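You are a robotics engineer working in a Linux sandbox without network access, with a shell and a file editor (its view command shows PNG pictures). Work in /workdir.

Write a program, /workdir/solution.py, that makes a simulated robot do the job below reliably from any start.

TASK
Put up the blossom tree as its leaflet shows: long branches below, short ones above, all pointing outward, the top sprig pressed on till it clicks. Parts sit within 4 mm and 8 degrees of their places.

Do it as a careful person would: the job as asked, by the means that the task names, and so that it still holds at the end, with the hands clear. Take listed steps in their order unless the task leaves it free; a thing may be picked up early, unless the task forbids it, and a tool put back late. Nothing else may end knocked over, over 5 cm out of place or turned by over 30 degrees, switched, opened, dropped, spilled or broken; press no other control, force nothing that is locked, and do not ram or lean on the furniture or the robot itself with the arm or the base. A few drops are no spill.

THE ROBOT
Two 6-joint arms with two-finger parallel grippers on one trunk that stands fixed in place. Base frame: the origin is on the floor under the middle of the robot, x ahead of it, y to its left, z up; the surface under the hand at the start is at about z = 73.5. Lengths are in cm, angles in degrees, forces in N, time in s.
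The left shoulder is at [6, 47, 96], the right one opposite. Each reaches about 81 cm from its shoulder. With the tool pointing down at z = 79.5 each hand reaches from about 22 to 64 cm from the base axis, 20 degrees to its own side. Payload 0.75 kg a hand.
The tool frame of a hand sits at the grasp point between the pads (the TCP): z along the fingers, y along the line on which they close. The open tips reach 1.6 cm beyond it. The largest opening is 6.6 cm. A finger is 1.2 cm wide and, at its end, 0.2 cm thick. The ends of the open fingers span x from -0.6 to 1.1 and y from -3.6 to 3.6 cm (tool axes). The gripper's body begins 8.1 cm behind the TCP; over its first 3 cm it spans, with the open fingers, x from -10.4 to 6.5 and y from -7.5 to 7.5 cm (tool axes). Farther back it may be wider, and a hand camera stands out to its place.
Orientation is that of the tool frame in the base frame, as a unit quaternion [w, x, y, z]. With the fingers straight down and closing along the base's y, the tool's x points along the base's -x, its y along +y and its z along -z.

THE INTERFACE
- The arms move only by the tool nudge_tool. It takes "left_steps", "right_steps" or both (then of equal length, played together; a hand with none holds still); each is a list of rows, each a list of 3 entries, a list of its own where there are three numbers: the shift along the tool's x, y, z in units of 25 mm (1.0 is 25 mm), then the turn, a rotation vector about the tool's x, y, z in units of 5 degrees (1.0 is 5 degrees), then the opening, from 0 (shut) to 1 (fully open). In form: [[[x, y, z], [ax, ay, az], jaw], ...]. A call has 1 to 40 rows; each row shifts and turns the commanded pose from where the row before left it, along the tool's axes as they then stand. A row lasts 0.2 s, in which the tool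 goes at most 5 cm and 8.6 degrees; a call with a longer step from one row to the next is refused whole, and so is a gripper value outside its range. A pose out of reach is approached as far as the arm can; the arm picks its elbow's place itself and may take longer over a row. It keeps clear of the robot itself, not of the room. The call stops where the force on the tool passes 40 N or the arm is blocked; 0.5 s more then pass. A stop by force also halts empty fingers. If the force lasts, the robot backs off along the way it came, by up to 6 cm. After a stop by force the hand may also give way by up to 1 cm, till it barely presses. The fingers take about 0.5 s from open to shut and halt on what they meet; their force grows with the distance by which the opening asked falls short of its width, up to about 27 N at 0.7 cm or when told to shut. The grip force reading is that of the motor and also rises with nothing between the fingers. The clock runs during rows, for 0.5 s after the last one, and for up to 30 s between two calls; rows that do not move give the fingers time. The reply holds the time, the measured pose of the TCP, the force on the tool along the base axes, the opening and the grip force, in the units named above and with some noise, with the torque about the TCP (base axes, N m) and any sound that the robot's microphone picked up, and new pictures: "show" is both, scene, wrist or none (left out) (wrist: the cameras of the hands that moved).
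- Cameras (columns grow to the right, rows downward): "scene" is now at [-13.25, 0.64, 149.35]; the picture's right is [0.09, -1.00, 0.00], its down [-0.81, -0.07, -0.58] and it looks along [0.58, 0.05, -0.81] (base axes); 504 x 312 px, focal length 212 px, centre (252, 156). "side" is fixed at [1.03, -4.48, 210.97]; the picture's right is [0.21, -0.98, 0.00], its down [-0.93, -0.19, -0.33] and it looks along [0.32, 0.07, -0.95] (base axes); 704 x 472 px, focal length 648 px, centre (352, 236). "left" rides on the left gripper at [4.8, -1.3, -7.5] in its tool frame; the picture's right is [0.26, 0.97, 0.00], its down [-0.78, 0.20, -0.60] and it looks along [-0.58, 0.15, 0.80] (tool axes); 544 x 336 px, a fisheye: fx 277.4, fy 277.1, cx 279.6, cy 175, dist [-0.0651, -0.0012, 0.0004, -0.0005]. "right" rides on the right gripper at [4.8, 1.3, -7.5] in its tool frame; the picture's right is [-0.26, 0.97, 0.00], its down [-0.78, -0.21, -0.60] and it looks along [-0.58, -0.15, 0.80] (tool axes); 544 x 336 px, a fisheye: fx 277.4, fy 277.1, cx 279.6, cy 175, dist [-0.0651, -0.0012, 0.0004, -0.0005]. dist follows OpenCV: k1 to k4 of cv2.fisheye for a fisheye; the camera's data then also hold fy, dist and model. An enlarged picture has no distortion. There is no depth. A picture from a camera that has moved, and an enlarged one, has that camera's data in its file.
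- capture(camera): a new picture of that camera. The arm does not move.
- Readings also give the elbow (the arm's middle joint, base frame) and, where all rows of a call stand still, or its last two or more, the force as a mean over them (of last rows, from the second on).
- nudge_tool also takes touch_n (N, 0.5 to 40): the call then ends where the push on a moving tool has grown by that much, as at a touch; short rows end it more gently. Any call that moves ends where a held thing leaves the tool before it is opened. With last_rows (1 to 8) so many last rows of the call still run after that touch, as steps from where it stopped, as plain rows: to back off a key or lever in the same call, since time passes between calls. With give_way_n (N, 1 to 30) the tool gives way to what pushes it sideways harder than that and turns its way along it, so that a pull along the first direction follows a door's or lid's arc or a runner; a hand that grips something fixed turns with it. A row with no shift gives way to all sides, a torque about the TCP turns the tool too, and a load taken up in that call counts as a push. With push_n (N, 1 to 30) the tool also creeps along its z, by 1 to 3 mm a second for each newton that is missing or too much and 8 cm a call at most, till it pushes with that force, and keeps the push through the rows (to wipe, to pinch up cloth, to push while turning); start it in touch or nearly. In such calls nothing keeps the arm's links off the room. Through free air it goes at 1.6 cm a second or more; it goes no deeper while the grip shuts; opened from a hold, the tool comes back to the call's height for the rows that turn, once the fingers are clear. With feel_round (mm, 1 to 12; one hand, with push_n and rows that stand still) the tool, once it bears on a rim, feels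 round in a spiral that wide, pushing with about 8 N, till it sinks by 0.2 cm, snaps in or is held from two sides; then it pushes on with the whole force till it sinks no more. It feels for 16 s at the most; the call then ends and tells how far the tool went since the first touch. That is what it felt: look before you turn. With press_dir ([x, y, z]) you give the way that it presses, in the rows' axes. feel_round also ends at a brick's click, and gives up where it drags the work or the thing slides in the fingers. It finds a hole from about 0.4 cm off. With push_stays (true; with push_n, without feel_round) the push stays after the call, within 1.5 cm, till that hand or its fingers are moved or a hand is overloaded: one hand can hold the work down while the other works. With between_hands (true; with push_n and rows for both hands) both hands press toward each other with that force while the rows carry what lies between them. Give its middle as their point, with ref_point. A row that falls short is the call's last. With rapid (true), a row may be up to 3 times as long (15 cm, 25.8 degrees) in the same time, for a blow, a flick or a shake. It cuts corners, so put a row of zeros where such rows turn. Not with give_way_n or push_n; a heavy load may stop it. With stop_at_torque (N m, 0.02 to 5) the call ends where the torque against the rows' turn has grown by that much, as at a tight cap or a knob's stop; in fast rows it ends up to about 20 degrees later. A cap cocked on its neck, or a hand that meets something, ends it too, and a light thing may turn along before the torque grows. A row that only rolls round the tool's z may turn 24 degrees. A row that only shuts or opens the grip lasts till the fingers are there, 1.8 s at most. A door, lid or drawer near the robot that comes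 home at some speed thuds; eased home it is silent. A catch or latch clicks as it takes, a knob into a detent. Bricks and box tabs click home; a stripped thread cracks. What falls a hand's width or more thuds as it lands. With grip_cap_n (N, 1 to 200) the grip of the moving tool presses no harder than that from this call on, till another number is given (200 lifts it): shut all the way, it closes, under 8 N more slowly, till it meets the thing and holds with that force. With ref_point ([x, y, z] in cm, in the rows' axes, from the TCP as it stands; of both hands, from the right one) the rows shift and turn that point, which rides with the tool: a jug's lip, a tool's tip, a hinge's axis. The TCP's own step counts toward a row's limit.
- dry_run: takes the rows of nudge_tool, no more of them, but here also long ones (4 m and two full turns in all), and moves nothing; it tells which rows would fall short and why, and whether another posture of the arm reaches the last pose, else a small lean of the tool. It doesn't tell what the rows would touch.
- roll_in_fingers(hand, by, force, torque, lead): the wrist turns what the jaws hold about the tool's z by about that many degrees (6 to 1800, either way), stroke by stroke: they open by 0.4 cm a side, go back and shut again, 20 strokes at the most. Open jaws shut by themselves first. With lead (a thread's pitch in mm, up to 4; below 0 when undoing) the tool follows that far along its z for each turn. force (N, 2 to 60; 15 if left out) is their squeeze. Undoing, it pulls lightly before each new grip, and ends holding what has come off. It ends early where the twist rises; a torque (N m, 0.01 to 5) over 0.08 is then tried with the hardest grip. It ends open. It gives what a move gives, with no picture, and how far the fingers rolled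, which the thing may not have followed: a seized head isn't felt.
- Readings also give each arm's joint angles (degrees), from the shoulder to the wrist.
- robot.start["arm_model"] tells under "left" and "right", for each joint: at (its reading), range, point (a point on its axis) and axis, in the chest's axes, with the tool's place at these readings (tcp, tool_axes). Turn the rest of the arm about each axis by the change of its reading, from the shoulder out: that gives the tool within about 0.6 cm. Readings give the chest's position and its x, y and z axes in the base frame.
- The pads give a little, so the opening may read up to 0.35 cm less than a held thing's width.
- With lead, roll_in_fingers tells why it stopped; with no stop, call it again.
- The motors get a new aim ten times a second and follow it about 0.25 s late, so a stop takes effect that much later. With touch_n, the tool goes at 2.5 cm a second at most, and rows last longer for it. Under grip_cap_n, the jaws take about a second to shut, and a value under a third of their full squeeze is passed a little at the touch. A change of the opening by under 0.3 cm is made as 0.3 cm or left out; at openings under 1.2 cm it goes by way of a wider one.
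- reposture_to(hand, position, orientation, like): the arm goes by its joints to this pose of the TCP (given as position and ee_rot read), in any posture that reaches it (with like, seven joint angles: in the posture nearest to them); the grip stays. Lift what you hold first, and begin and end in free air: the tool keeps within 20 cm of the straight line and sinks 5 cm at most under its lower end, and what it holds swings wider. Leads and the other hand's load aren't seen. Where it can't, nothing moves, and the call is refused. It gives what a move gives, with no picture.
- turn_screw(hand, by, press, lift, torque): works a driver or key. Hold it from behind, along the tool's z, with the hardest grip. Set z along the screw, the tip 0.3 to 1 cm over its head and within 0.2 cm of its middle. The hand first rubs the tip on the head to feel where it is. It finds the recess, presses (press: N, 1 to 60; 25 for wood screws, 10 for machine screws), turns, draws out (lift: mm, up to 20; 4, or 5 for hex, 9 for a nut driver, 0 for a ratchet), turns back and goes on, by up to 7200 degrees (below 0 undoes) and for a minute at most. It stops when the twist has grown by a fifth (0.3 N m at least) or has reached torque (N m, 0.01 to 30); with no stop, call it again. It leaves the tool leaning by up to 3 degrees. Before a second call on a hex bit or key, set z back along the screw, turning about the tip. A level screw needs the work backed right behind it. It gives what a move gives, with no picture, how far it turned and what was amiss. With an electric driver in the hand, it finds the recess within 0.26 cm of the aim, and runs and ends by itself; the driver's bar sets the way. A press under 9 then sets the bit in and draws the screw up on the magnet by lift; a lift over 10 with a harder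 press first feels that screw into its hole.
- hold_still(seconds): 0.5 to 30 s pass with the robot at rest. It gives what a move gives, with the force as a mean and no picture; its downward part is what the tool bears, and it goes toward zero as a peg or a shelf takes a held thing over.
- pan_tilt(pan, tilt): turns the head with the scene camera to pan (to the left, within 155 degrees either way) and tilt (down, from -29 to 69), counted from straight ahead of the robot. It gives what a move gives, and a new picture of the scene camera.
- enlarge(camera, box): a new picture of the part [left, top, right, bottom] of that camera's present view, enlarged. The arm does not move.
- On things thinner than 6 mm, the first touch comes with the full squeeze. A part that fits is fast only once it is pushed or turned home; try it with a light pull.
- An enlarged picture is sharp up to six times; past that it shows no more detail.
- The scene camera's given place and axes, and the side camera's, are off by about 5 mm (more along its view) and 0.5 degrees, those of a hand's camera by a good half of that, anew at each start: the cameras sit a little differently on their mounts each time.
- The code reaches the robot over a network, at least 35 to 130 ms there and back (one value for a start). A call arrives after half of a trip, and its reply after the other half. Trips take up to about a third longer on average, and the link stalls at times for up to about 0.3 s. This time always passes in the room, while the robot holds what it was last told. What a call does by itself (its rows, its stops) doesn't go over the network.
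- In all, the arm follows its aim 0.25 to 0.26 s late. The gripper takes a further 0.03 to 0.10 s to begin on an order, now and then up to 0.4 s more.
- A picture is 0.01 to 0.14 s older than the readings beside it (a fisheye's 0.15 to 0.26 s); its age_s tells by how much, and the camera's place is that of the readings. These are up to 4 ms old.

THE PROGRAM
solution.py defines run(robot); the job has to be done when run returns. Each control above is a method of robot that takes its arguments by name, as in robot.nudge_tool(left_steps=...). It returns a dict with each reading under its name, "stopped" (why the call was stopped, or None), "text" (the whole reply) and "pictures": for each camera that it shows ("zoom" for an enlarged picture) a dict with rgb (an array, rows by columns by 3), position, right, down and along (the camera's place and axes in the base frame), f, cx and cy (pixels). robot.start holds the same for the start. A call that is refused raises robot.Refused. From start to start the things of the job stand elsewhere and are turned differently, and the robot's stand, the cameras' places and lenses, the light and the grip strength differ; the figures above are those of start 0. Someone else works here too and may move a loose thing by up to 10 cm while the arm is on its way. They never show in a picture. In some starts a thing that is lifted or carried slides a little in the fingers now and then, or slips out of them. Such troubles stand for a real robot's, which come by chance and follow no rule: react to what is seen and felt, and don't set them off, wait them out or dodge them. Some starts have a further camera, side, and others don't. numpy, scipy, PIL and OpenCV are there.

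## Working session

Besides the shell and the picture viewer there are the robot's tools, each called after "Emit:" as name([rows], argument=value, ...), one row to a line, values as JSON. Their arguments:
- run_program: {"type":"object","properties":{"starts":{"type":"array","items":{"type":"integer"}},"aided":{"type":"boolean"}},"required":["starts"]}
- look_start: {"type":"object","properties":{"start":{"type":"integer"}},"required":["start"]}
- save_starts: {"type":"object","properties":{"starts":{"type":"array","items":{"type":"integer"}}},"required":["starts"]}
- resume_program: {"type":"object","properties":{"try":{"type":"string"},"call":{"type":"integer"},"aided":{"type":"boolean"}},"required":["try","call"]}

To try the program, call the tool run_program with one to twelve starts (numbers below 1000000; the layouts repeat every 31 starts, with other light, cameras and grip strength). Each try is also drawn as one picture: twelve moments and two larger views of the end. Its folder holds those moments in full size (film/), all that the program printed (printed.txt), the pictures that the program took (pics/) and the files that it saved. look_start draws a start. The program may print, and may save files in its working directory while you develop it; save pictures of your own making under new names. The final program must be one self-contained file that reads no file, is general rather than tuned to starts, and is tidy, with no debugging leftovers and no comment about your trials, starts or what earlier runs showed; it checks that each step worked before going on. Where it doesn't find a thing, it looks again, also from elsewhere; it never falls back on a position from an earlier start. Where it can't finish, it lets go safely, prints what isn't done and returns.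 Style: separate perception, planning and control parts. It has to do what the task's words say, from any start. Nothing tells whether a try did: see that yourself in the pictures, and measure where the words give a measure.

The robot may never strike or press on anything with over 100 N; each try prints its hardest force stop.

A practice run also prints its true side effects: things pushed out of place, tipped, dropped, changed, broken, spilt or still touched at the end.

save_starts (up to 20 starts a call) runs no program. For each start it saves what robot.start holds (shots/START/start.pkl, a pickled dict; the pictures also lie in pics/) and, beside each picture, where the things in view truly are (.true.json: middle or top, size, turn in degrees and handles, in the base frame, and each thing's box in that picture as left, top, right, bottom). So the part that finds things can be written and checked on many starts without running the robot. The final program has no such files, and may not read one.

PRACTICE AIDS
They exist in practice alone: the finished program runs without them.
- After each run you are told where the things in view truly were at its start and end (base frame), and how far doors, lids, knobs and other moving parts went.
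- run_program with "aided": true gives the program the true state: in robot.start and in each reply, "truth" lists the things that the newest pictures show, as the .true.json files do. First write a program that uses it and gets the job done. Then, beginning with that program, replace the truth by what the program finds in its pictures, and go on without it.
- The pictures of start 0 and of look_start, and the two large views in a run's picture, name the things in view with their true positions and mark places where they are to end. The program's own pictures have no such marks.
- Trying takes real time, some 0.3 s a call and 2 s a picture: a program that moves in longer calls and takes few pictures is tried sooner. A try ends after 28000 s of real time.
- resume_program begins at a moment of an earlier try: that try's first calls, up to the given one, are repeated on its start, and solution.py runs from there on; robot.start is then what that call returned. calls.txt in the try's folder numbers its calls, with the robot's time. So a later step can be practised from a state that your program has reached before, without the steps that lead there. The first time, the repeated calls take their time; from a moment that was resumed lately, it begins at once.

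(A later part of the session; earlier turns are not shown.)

Emit:
run_program(starts=[438,439,440,441,442,443,444,445,446,447,448,449])

```text
start 438: the program ran to its end; ended at 1115 s after 605 calls; force stops 0; side effects: none; picture: runs/062_start438/film.png
truly, at the start (base frame, cm): blue glazed pot middle [56.6, -32.9, 77.1], turned -120.0 degrees; tree trunk middle [43.1, -8.2, 82.9], turned -89.0 degrees; long branch middle [37.1, 8.0, 75.4], turned -99.0 degrees; long branch middle [50.0, 11.8, 78.8], turned 91.0 degrees; long branch middle [59.2, 12.0, 78.8], turned 91.0 degrees; long branch middle [68.4, 12.1, 78.8], turned 91.0 degrees; short branch middle [41.3, -20.3, 75.8], turned 41.0 degrees; short branch middle [42.0, -39.6, 75.5], turned -114.0 degrees; short branch middle [76.1, -33.9, 76.0], turned 105.0 degrees; top sprig middle [51.2, -16.2, 75.5], turned 180.0 degrees; blossom tree work board middle [66.6, -7.9, 75.4], turned -89.0 degrees
truly, at the end (base frame, cm): blue glazed pot middle [56.7, -32.9, 77.1], turned -120.0 degrees; tree trunk middle [56.7, -32.9, 85.0], turned -120.0 degrees; long branch middle [46.6, -35.6, 86.6], turned -165.0 degrees; long branch middle [66.7, -30.1, 86.4], turned 15.0 degrees; long branch middle [59.4, -43.0, 87.2], turned -75.0 degrees; long branch middle [53.9, -22.8, 87.4], turned 105.0 degrees; short branch middle [53.0, -28.2, 91.9], turned 130.0 degrees; short branch middle [62.5, -34.1, 92.3], turned -10.0 degrees; short branch middle [53.5, -38.0, 91.5], turned -120.0 degrees; top sprig middle [56.5, -32.7, 95.8], turned 118.0 degrees
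truly, parts that move: red gift box front wall turns from 90 (shut) to 0 (open) degrees: 0 at the start, 0 to 0 on the way, 0 at the end; red gift box right front ear turns from 90 (shut) to 0 (open) degrees: -0 at the start, -0 to -0 on the way, -0 at the end; red gift box left front ear turns from 90 (shut) to 0 (open) degrees: -0 at the start, -0 to -0 on the way, -0 at the end
The tree stands, and the sprig has clicked on.

start 439: the program ran to its end; ended at 938 s after 539 calls; force stops 0; side effects: none; picture: runs/062_start439/film.png
truly, at the start (base frame, cm): blue glazed pot middle [54.2, -8.7, 77.1], turned -89.0 degrees; tree trunk middle [34.9, -16.2, 82.7], turned 148.0 degrees; long branch middle [34.3, 10.8, 78.8], turned 91.0 degrees; long branch middle [44.3, 8.3, 76.5], turned 87.0 degrees; long branch middle [53.9, 16.9, 75.4], turned -100.0 degrees; long branch middle [61.9, 11.3, 78.8], turned 91.0 degrees; short branch middle [61.2, -29.9, 76.4], turned -6.0 degrees; short branch middle [42.3, -27.5, 75.9], turned -157.0 degrees; short branch middle [40.8, -39.1, 75.9], turned -108.0 degrees; top sprig middle [45.6, -11.6, 75.5], turned -23.0 degrees; blossom tree work board middle [60.2, -8.6, 75.4], turned -89.0 degrees
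truly, at the end (base frame, cm): blue glazed pot middle [54.2, -8.7, 77.1], turned -89.0 degrees; tree trunk middle [54.2, -8.7, 85.0], turned 3.0 degrees; long branch middle [46.5, -1.7, 86.4], turned 138.0 degrees; long branch middle [61.9, -15.7, 86.6], turned -42.0 degrees; long branch middle [47.2, -16.4, 87.4], turned -132.0 degrees; long branch middle [61.2, -1.0, 87.2], turned 48.0 degrees; short branch middle [52.2, -14.4, 91.9], turned -107.0 degrees; short branch middle [60.2, -8.7, 91.5], turned 3.0 degrees; short branch middle [52.1, -3.1, 92.3], turned 113.0 degrees; top sprig middle [54.1, -8.5, 95.8], turned 105.0 degrees
truly, parts that move: red gift box front wall turns from 90 (shut) to 0 (open) degrees: 0 at the start, 0 to 0 on the way, 0 at the end; red gift box right front ear turns from 90 (shut) to 0 (open) degrees: -0 at the start, -0 to -0 on the way, -0 at the end; red gift box left front ear turns from 90 (shut) to 0 (open) degrees: -0 at the start, -0 to -0 on the way, -0 at the end
The tree stands, and the sprig has clicked on.

start 440: the program ran to its end; ended at 902 s after 512 calls; force stops 0; side effects: none; picture: runs/062_start440/film.png
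truly, at the start (base frame, cm): blue glazed pot middle [48.7, -1.5, 77.1], turned -92.0 degrees; tree trunk middle [33.2, -6.0, 82.7], turned -128.0 degrees; long branch middle [29.8, 18.9, 78.8], turned 88.0 degrees; long branch middle [39.0, 18.7, 78.8], turned 88.0 degrees; long branch middle [48.2, 18.4, 78.8], turned 88.0 degrees; long branch middle [57.4, 18.1, 78.8], turned 88.0 degrees; short branch middle [42.2, -24.9, 76.4], turned 70.0 degrees; short branch middle [32.3, 9.0, 76.4], turned -148.0 degrees; short branch middle [46.7, -31.7, 75.9], turned -76.0 degrees; top sprig middle [57.8, -12.9, 75.5], turned 139.0 degrees; blossom tree work board middle [54.7, -1.7, 75.4], turned -92.0 degrees
truly, at the end (base frame, cm): blue glazed pot middle [48.7, -1.5, 77.1], turned -92.0 degrees; tree trunk middle [48.7, -1.5, 85.0], turned -92.0 degrees; long branch middle [55.9, -9.1, 87.2], turned -47.0 degrees; long branch middle [41.1, -8.7, 86.6], turned -137.0 degrees; long branch middle [41.5, 6.0, 87.4], turned 133.0 degrees; long branch middle [56.3, 5.6, 86.4], turned 43.0 degrees; short branch middle [48.3, -7.5, 91.5], turned -92.0 degrees; short branch middle [43.3, 0.9, 91.9], turned 158.0 degrees; short branch middle [54.4, 0.1, 92.3], turned 18.0 degrees; top sprig middle [48.8, -1.3, 95.8], turned 69.0 degrees
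The tree stands, and the sprig has clicked on.

start 441: the program ran to its end; ended at 1164 s after 630 calls; force stops 0; side effects: none; picture: runs/062_start441/film.png
truly, at the start (base frame, cm): blue glazed pot middle [49.3, 2.2, 77.1], turned -176.0 degrees; tree trunk middle [32.4, 2.5, 82.7], turned 138.0 degrees; long branch middle [32.0, 17.6, 78.8], turned 87.0 degrees; long branch middle [41.2, 17.0, 78.8], turned 87.0 degrees; long branch middle [50.4, 16.5, 78.8], turned 87.0 degrees; long branch middle [59.6, 16.0, 78.8], turned 87.0 degrees; short branch middle [28.9, -21.7, 77.2], turned 84.0 degrees; short branch middle [36.0, -16.8, 76.0], turned 44.0 degrees; short branch middle [46.6, -35.5, 75.5], turned -69.0 degrees; top sprig middle [50.5, -9.5, 75.5], turned -3.0 degrees; blossom tree work board middle [56.3, -3.8, 75.4], turned -93.0 degrees
truly, at the end (base frame, cm): blue glazed pot middle [49.3, 2.2, 77.1], turned -176.0 degrees; tree trunk middle [49.3, 2.2, 85.0], turned 93.0 degrees; long branch middle [57.1, -4.7, 87.4], turned -42.0 degrees; long branch middle [41.5, 9.1, 87.2], turned 138.0 degrees; long branch middle [56.2, 10.0, 86.6], turned 48.0 degrees; long branch middle [42.4, -5.6, 86.4], turned -132.0 degrees; short branch middle [49.1, 8.2, 91.5], turned 93.0 degrees; short branch middle [54.9, 0.3, 91.9], turned -17.0 degrees; short branch middle [43.7, 0.0, 92.3], turned -157.0 degrees; top sprig middle [49.0, 2.1, 95.8], turned -170.0 degrees
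Setback: the left arm stopped: stopped in row 14 (left hand): the held thing left the tool; the commanded pose is now the measured one.
Setback: the left arm stopped: stopped in row 25 (left hand): the held thing left the tool; the commanded pose is now the measured one.
The tree stands, and the sprig has clicked on.

start 442: the program ran to its end; ended at 793 s after 481 calls; force stops 0; side effects: none; picture: runs/062_start442/film.png
truly, at the start (base frame, cm): blue glazed pot middle [48.8, 1.6, 77.1], turned 136.0 degrees; tree trunk middle [34.2, 1.2, 82.9], turned -88.0 degrees; long branch middle [31.6, 21.1, 78.8], turned 92.0 degrees; long branch middle [40.8, 21.3, 78.8], turned 92.0 degrees; long branch middle [50.0, 21.6, 78.8], turned 92.0 degrees; long branch middle [64.8, 7.7, 76.0], turned -111.0 degrees; short branch middle [35.6, -18.7, 76.4], turned 13.0 degrees; short branch middle [34.6, -24.4, 75.5], turned 133.0 degrees; short branch middle [46.4, -14.7, 76.2], turned 143.0 degrees; top sprig middle [59.4, -18.4, 75.5], turned 12.0 degrees; blossom tree work board middle [57.7, 1.9, 75.4], turned -88.0 degrees
truly, at the end (base frame, cm): blue glazed pot middle [48.8, 1.6, 77.1], turned 136.0 degrees; tree trunk middle [48.8, 1.6, 85.0], turned 46.0 degrees; long branch middle [38.4, 1.5, 86.4], turned -179.0 degrees; long branch middle [59.2, 1.7, 86.6], turned 1.0 degrees; long branch middle [48.6, 12.0, 87.2], turned 91.0 degrees; long branch middle [48.9, -8.8, 87.4], turned -89.0 degrees; short branch middle [53.0, 5.8, 91.5], turned 46.0 degrees; short branch middle [43.4, 4.3, 92.3], turned 156.0 degrees; short branch middle [51.1, -3.9, 91.9], turned -64.0 degrees; top sprig middle [48.6, 1.8, 95.8], turned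 143.0 degrees
The tree stands, and the sprig has clicked on.

start 443: the program ran to its end; ended at 841 s after 516 calls; force stops 0; side effects: none; picture: runs/062_start443/film.png
truly, at the start (base frame, cm): blue glazed pot middle [51.6, 4.8, 77.1], turned 95.0 degrees; tree trunk middle [31.8, -1.6, 82.9], turned -87.0 degrees; long branch middle [28.8, 18.2, 78.8], turned 93.0 degrees; long branch middle [38.0, 18.7, 78.8], turned 93.0 degrees; long branch middle [47.2, 19.1, 78.8], turned 93.0 degrees; long branch middle [58.0, 24.4, 75.6], turned 98.0 degrees; short branch middle [60.4, -24.4, 76.4], turned 59.0 degrees; short branch middle [36.9, -33.2, 75.5], turned -39.0 degrees; short branch middle [56.6, -12.2, 76.4], turned 44.0 degrees; top sprig middle [39.5, -10.8, 75.5], turned -9.0 degrees; blossom tree work board middle [55.3, -0.4, 75.4], turned -87.0 degrees; blossom tree leaflet middle [75.2, 0.6, 87.7], turned -87.0 degrees
truly, at the end (base frame, cm): blue glazed pot middle [51.7, 4.8, 77.1], turned 95.0 degrees; tree trunk middle [51.7, 4.8, 85.0], turned 5.0 degrees; long branch middle [59.7, -1.8, 86.6], turned -40.0 degrees; long branch middle [43.6, 11.5, 86.4], turned 140.0 degrees; long branch middle [58.3, 12.9, 87.2], turned 50.0 degrees; long branch middle [45.0, -3.2, 87.4], turned -130.0 degrees; short branch middle [57.6, 5.2, 91.5], turned 5.0 degrees; short branch middle [49.3, 10.3, 92.3], turned 115.0 degrees; short branch middle [49.9, -0.9, 91.9], turned -105.0 degrees; top sprig middle [51.6, 5.1, 95.8], turned 105.0 degrees
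The tree stands, and the sprig has clicked on.

start 444: the program ran to its end; ended at 951 s after 556 calls; force stops 0; side effects: none; picture: runs/062_start444/film.png
truly, at the start (base frame, cm): blue glazed pot middle [54.8, 5.0, 77.1], turned -98.0 degrees; tree trunk middle [31.4, -9.3, 82.7], turned 86.0 degrees; long branch middle [34.4, 6.9, 76.0], turned -42.0 degrees; long branch middle [40.2, 29.9, 75.4], turned -98.0 degrees; long branch middle [48.6, 19.2, 78.8], turned 90.0 degrees; long branch middle [57.8, 19.2, 78.8], turned 90.0 degrees; short branch middle [37.4, -30.1, 75.3], turned -160.0 degrees; short branch middle [46.3, -15.7, 77.0], turned -17.0 degrees; short branch middle [46.5, -30.8, 75.5], turned 3.0 degrees; top sprig middle [53.6, -11.4, 75.5], turned -116.0 degrees; blossom tree work board middle [55.7, -0.7, 75.4], turned -90.0 degrees; blossom tree leaflet middle [75.6, -0.8, 87.7], turned -90.0 degrees
truly, at the end (base frame, cm): blue glazed pot middle [54.8, 5.0, 77.1], turned -98.0 degrees; tree trunk middle [54.8, 5.0, 85.0], turned 81.0 degrees; long branch middle [60.9, -3.5, 87.4], turned -54.0 degrees; long branch middle [46.4, -1.1, 86.4], turned -144.0 degrees; long branch middle [48.7, 13.4, 87.2], turned 126.0 degrees; long branch middle [63.2, 11.1, 86.6], turned 36.0 degrees; short branch middle [59.9, 1.9, 91.9], turned -29.0 degrees; short branch middle [56.0, 10.8, 91.5], turned 81.0 degrees; short branch middle [48.9, 4.1, 92.3], turned -169.0 degrees; top sprig middle [54.6, 5.0, 95.8], turned -178.0 degrees
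truly, parts that move: red gift box left back ear turns from 90 (shut) to 0 (open) degrees: 0 at the start, 0 to 0 on the way, 0 at the end; red gift box left lid wing turns from 90 (shut) to 0 (open) degrees: 0 at the start, 0 to 0 on the way, 0 at the end; red gift box left outer wall turns from 90 (shut) to 0 (open) degrees: 0 at the start, 0 to 0 on the way, 0 at the end; red gift box left wall top turns from 90 (shut) to 0 (open) degrees: -0 at the start, -0 to -0 on the way, -0 at the end; red gift box left inner wall turns from 90 (shut) to 0 (open) degrees: -0 at the start, -0 to -0 on the way, -0 at the end; red gift box left front ear turns from 90 (shut) to 0 (open) degrees: -0 at the start, -0 to -0 on the way, -0 at the end
The tree stands, and the sprig has clicked on.

start 445: the program ran to its end; ended at 1057 s after 589 calls; force stops 0; side effects: none; picture: runs/062_start445/film.png
truly, at the start (base frame, cm): blue glazed pot middle [54.2, -10.0, 77.1], turned -90.0 degrees; tree trunk middle [36.6, -4.0, 82.7], turned -67.0 degrees; long branch middle [34.7, 10.0, 78.8], turned 90.0 degrees; long branch middle [43.9, 10.0, 78.8], turned 90.0 degrees; long branch middle [53.1, 10.0, 78.8], turned 90.0 degrees; long branch middle [61.5, 10.4, 77.0], turned -96.0 degrees; short branch middle [32.6, -28.7, 76.4], turned -161.0 degrees; short branch middle [38.2, -23.9, 76.4], turned -16.0 degrees; short branch middle [56.7, -31.1, 76.4], turned 49.0 degrees; top sprig middle [63.9, -27.4, 75.5], turned 3.0 degrees; blossom tree work board middle [60.2, -10.0, 75.4], turned -90.0 degrees; blossom tree leaflet middle [80.1, -10.0, 87.7], turned -90.0 degrees
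truly, at the end (base frame, cm): blue glazed pot middle [54.2, -10.0, 77.1], turned -90.0 degrees; tree trunk middle [54.2, -10.0, 85.0], turned 1.0 degrees; long branch middle [46.7, -2.7, 86.4], turned 136.0 degrees; long branch middle [61.4, -2.5, 87.2], turned 46.0 degrees; long branch middle [47.0, -17.5, 87.4], turned -134.0 degrees; long branch middle [61.7, -17.2, 86.6], turned -44.0 degrees; short branch middle [52.0, -15.5, 91.9], turned -109.0 degrees; short branch middle [60.2, -10.1, 91.5], turned 1.0 degrees; short branch middle [52.3, -4.3, 92.3], turned 111.0 degrees; top sprig middle [54.3, -9.7, 95.8], turned 71.0 degrees
truly, parts that move: red gift box right front ear turns from 90 (shut) to 0 (open) degrees: -0 at the start, -0 to -0 on the way, -0 at the end; red gift box left front ear turns from 90 (shut) to 0 (open) degrees: -0 at the start, -0 to -0 on the way, -0 at the end; red gift box front wall turns from 90 (shut) to 0 (open) degrees: 0 at the start, 0 to 0 on the way, 0 at the end
The tree stands, and the sprig has clicked on.

start 446: the program ran to its end; ended at 1002 s after 564 calls; force stops 0; side effects: none; picture: runs/062_start446/film.png
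truly, at the start (base frame, cm): blue glazed pot middle [48.5, 0.8, 77.1], turned 91.0 degrees; tree trunk middle [32.8, -0.5, 82.7], turned 69.0 degrees; long branch middle [33.5, 32.6, 75.1], turned -149.0 degrees; long branch middle [39.7, 14.1, 78.8], turned 90.0 degrees; long branch middle [48.9, 14.2, 78.8], turned 90.0 degrees; long branch middle [58.1, 14.3, 78.8], turned 90.0 degrees; short branch middle [50.2, -19.5, 76.0], turned -46.0 degrees; short branch middle [44.0, -13.4, 76.4], turned 13.0 degrees; short branch middle [51.6, -39.9, 75.1], turned -55.0 degrees; top sprig middle [62.3, -17.1, 75.5], turned 93.0 degrees; blossom tree work board middle [56.2, -5.7, 75.4], turned -90.0 degrees; blossom tree leaflet middle [76.1, -5.5, 87.7], turned -90.0 degrees
truly, at the end (base frame, cm): blue glazed pot middle [48.5, 0.8, 77.1], turned 91.0 degrees; tree trunk middle [48.5, 0.8, 85.0], turned 0.0 degrees; long branch middle [41.1, -6.6, 87.4], turned -135.0 degrees; long branch middle [55.8, 8.1, 87.2], turned 45.0 degrees; long branch middle [41.1, 8.2, 86.4], turned 135.0 degrees; long branch middle [55.8, -6.6, 86.6], turned -45.0 degrees; short branch middle [46.6, 6.5, 92.3], turned 110.0 degrees; short branch middle [54.4, 0.6, 91.5], turned 0.0 degrees; short branch middle [46.2, -4.8, 91.9], turned -110.0 degrees; top sprig middle [48.4, 1.0, 95.8], turned 90.0 degrees
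The tree stands, and the sprig has clicked on.

start 447: the program ran to its end; ended at 1074 s after 597 calls; force stops 0; side effects: none; picture: runs/062_start447/film.png
truly, at the start (base frame, cm): blue glazed pot middle [60.2, -7.2, 77.1], turned -3.0 degrees; tree trunk middle [41.0, -5.9, 82.7], turned -159.0 degrees; long branch middle [33.1, 19.9, 75.4], turned -119.0 degrees; long branch middle [42.4, 25.6, 75.3], turned 69.0 degrees; long branch middle [53.6, 7.1, 75.9], turned 97.0 degrees; long branch middle [63.9, 25.0, 75.8], turned 125.0 degrees; short branch middle [36.6, -24.6, 76.4], turned 86.0 degrees; short branch middle [43.8, -20.6, 78.7], turned -88.0 degrees; short branch middle [52.3, -20.4, 78.7], turned -88.0 degrees; top sprig middle [38.4, 5.0, 75.5], turned 92.0 degrees; blossom tree work board middle [59.9, -1.5, 75.4], turned -88.0 degrees
truly, at the end (base frame, cm): blue glazed pot middle [52.6, -7.8, 77.1], turned -4.0 degrees; tree trunk middle [52.6, -7.8, 85.0], turned 86.0 degrees; long branch middle [59.4, -15.6, 87.4], turned -49.0 degrees; long branch middle [44.7, -14.6, 86.4], turned -139.0 degrees; long branch middle [60.5, -0.9, 86.6], turned 41.0 degrees; long branch middle [45.8, 0.1, 87.2], turned 131.0 degrees; short branch middle [58.0, -10.4, 91.9], turned -24.0 degrees; short branch middle [53.3, -1.8, 91.5], turned 86.0 degrees; short branch middle [46.8, -9.1, 92.3], turned -164.0 degrees; top sprig middle [52.8, -7.6, 95.8], turned 44.0 degrees
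truly, parts that move: red gift box left front ear turns from 90 (shut) to 0 (open) degrees: -0 at the start, -0 to -0 on the way, -0 at the end; red gift box right front ear turns from 90 (shut) to 0 (open) degrees: -0 at the start, -0 to -0 on the way, -0 at the end; red gift box front wall turns from 90 (shut) to 0 (open) degrees: 0 at the start, 0 to 0 on the way, 0 at the end
The tree stands, and the sprig has clicked on.

start 448: the program ran to its end; ended at 742 s after 449 calls; force stops 0; side effects: none; picture: runs/062_start448/film.png
truly, at the start (base frame, cm): blue glazed pot middle [50.6, 6.6, 77.1], turned 75.0 degrees; tree trunk middle [34.1, -3.3, 82.7], turned -8.0 degrees; long branch middle [30.9, 21.5, 76.5], turned 77.0 degrees; long branch middle [40.4, 23.8, 78.8], turned 88.0 degrees; long branch middle [49.6, 23.4, 78.8], turned 88.0 degrees; long branch middle [60.6, 30.3, 75.4], turned 42.0 degrees; short branch middle [33.8, -19.2, 76.4], turned 125.0 degrees; short branch middle [39.2, 8.4, 76.4], turned 115.0 degrees; short branch middle [50.2, -36.5, 75.0], turned 17.0 degrees; top sprig middle [52.1, -14.6, 75.5], turned -37.0 degrees; blossom tree work board middle [56.0, 3.2, 75.4], turned -92.0 degrees; blossom tree leaflet middle [75.8, 2.5, 87.7], turned -92.0 degrees
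truly, at the end (base frame, cm): blue glazed pot middle [50.6, 6.6, 77.1], turned 75.0 degrees; tree trunk middle [50.6, 6.6, 85.0], turned 77.0 degrees; long branch middle [56.1, -2.3, 87.4], turned -58.0 degrees; long branch middle [59.4, 12.1, 86.6], turned 32.0 degrees; long branch middle [45.1, 15.4, 87.2], turned 122.0 degrees; long branch middle [41.8, 1.0, 86.4], turned -148.0 degrees; short branch middle [55.5, 3.1, 91.9], turned -33.0 degrees; short branch middle [52.2, 12.3, 91.5], turned 77.0 degrees; short branch middle [44.6, 6.0, 92.3], turned -173.0 degrees; top sprig middle [50.3, 6.6, 95.8], turned 176.0 degrees
The tree stands, and the sprig has clicked on.

start 449: the program ran to its end; ended at 1071 s after 582 calls; force stops 0; side effects: none; picture: runs/062_start449/film.png
truly, at the start (base frame, cm): blue glazed pot middle [53.8, -0.9, 77.1], turned -90.0 degrees; tree trunk middle [40.6, -6.4, 82.7], turned -4.0 degrees; long branch middle [34.4, 19.0, 78.8], turned 90.0 degrees; long branch middle [43.6, 19.0, 78.8], turned 90.0 degrees; long branch middle [52.8, 19.0, 78.8], turned 90.0 degrees; long branch middle [67.1, 32.6, 75.1], turned -56.0 degrees; short branch middle [50.0, -33.4, 74.9], turned 168.0 degrees; short branch middle [41.4, -34.3, 75.5], turned 100.0 degrees; short branch middle [31.4, -0.3, 75.9], turned 131.0 degrees; top sprig middle [60.3, -12.9, 75.5], turned 79.0 degrees; blossom tree work board middle [59.8, -1.0, 75.4], turned -90.0 degrees; blossom tree leaflet middle [79.7, -1.0, 87.7], turned -90.0 degrees
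truly, at the end (base frame, cm): blue glazed pot middle [50.6, 1.6, 77.1], turned -71.0 degrees; tree trunk middle [50.6, 1.6, 85.0], turned 17.0 degrees; long branch middle [55.5, 10.8, 87.2], turned 62.0 degrees; long branch middle [45.7, -7.6, 87.4], turned -118.0 degrees; long branch middle [41.4, 6.5, 86.4], turned 152.0 degrees; long branch middle [59.8, -3.4, 86.6], turned -28.0 degrees; short branch middle [47.2, 6.5, 92.3], turned 127.0 degrees; short branch middle [50.0, -4.4, 91.9], turned -93.0 degrees; short branch middle [56.4, 3.1, 91.5], turned 17.0 degrees; top sprig middle [50.5, 1.8, 95.8], turned 105.0 degrees
truly, parts that move: red gift box left front ear turns from 90 (shut) to 0 (open) degrees: -0 at the start, -0 to -0 on the way, -0 at the end; red gift box front wall turns from 90 (shut) to 0 (open) degrees: 0 at the start, 0 to 0 on the way, 0 at the end; red gift box right front ear turns from 90 (shut) to 0 (open) degrees: -0 at the start, -0 to -0 on the way, -0 at the end
Setback: the left hand was held up on its way.
The tree stands, and the sprig has clicked on.
```

View /workdir/runs/062_start441/film.png

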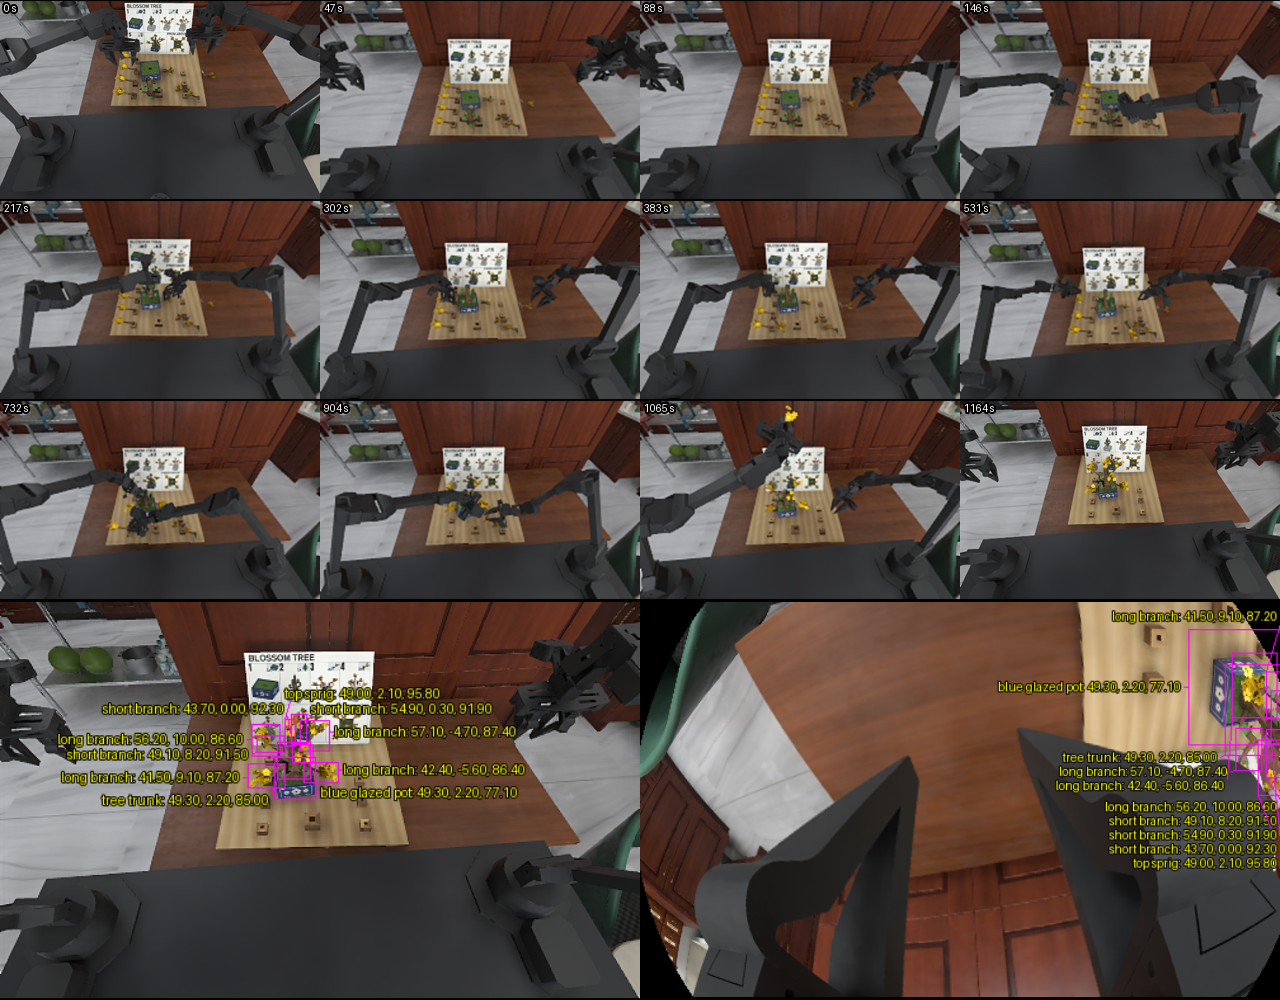

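View /workdir/runs/062_start449/film.png

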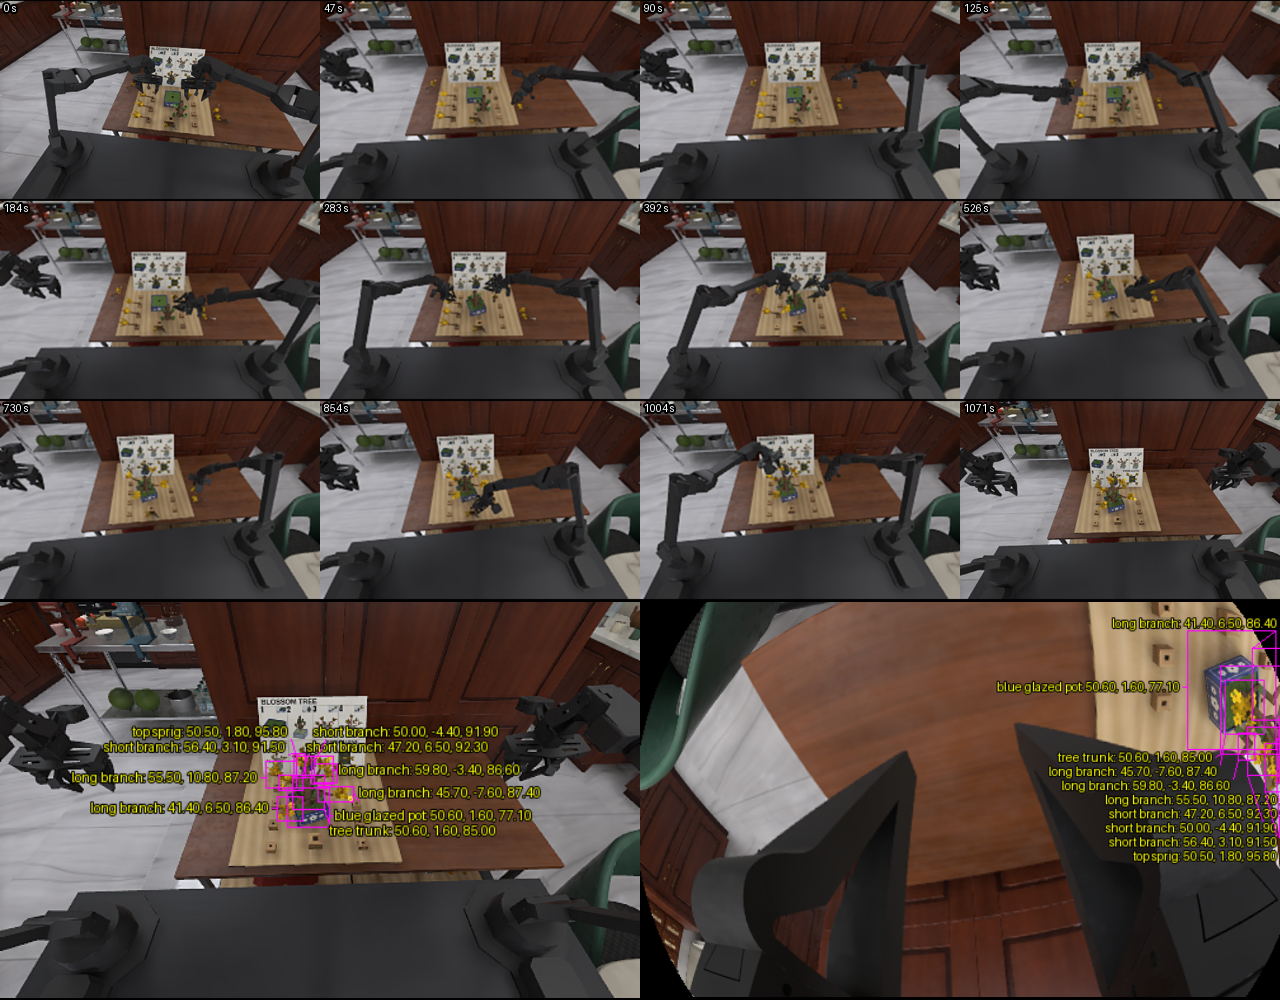

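```bash
cd /workdir && ls runs/062_start441 && for s in 441 447 449; do echo == $s; cat runs/062_start$s/printed.txt; done; grep -n -i "left the tool\|stopped" runs/062_start441/calls.txt | head; head -5 runs/062_start441/calls.txt
```

```text
calls.txt
film
film.png
pics
printed.txt
solution.py
== 441
Setback: the left arm stopped: stopped in row 14 (left hand): the held thing left the tool; the commanded pose is now the measured one.
Setback: the left arm stopped: stopped in row 25 (left hand): the held thing left the tool; the commanded pose is now the measured one.
The tree stands, and the sprig has clicked on.
== 447
The tree stands, and the sprig has clicked on.
== 449
Setback: the left hand was held up on its way.
The tree stands, and the sprig has clicked on.
1 0.8 s reposture_to
2 4.4 s nudge_tool
3 5.3 s reposture_to
4 8.2 s nudge_tool
5 9.4 s pan_tilt
```

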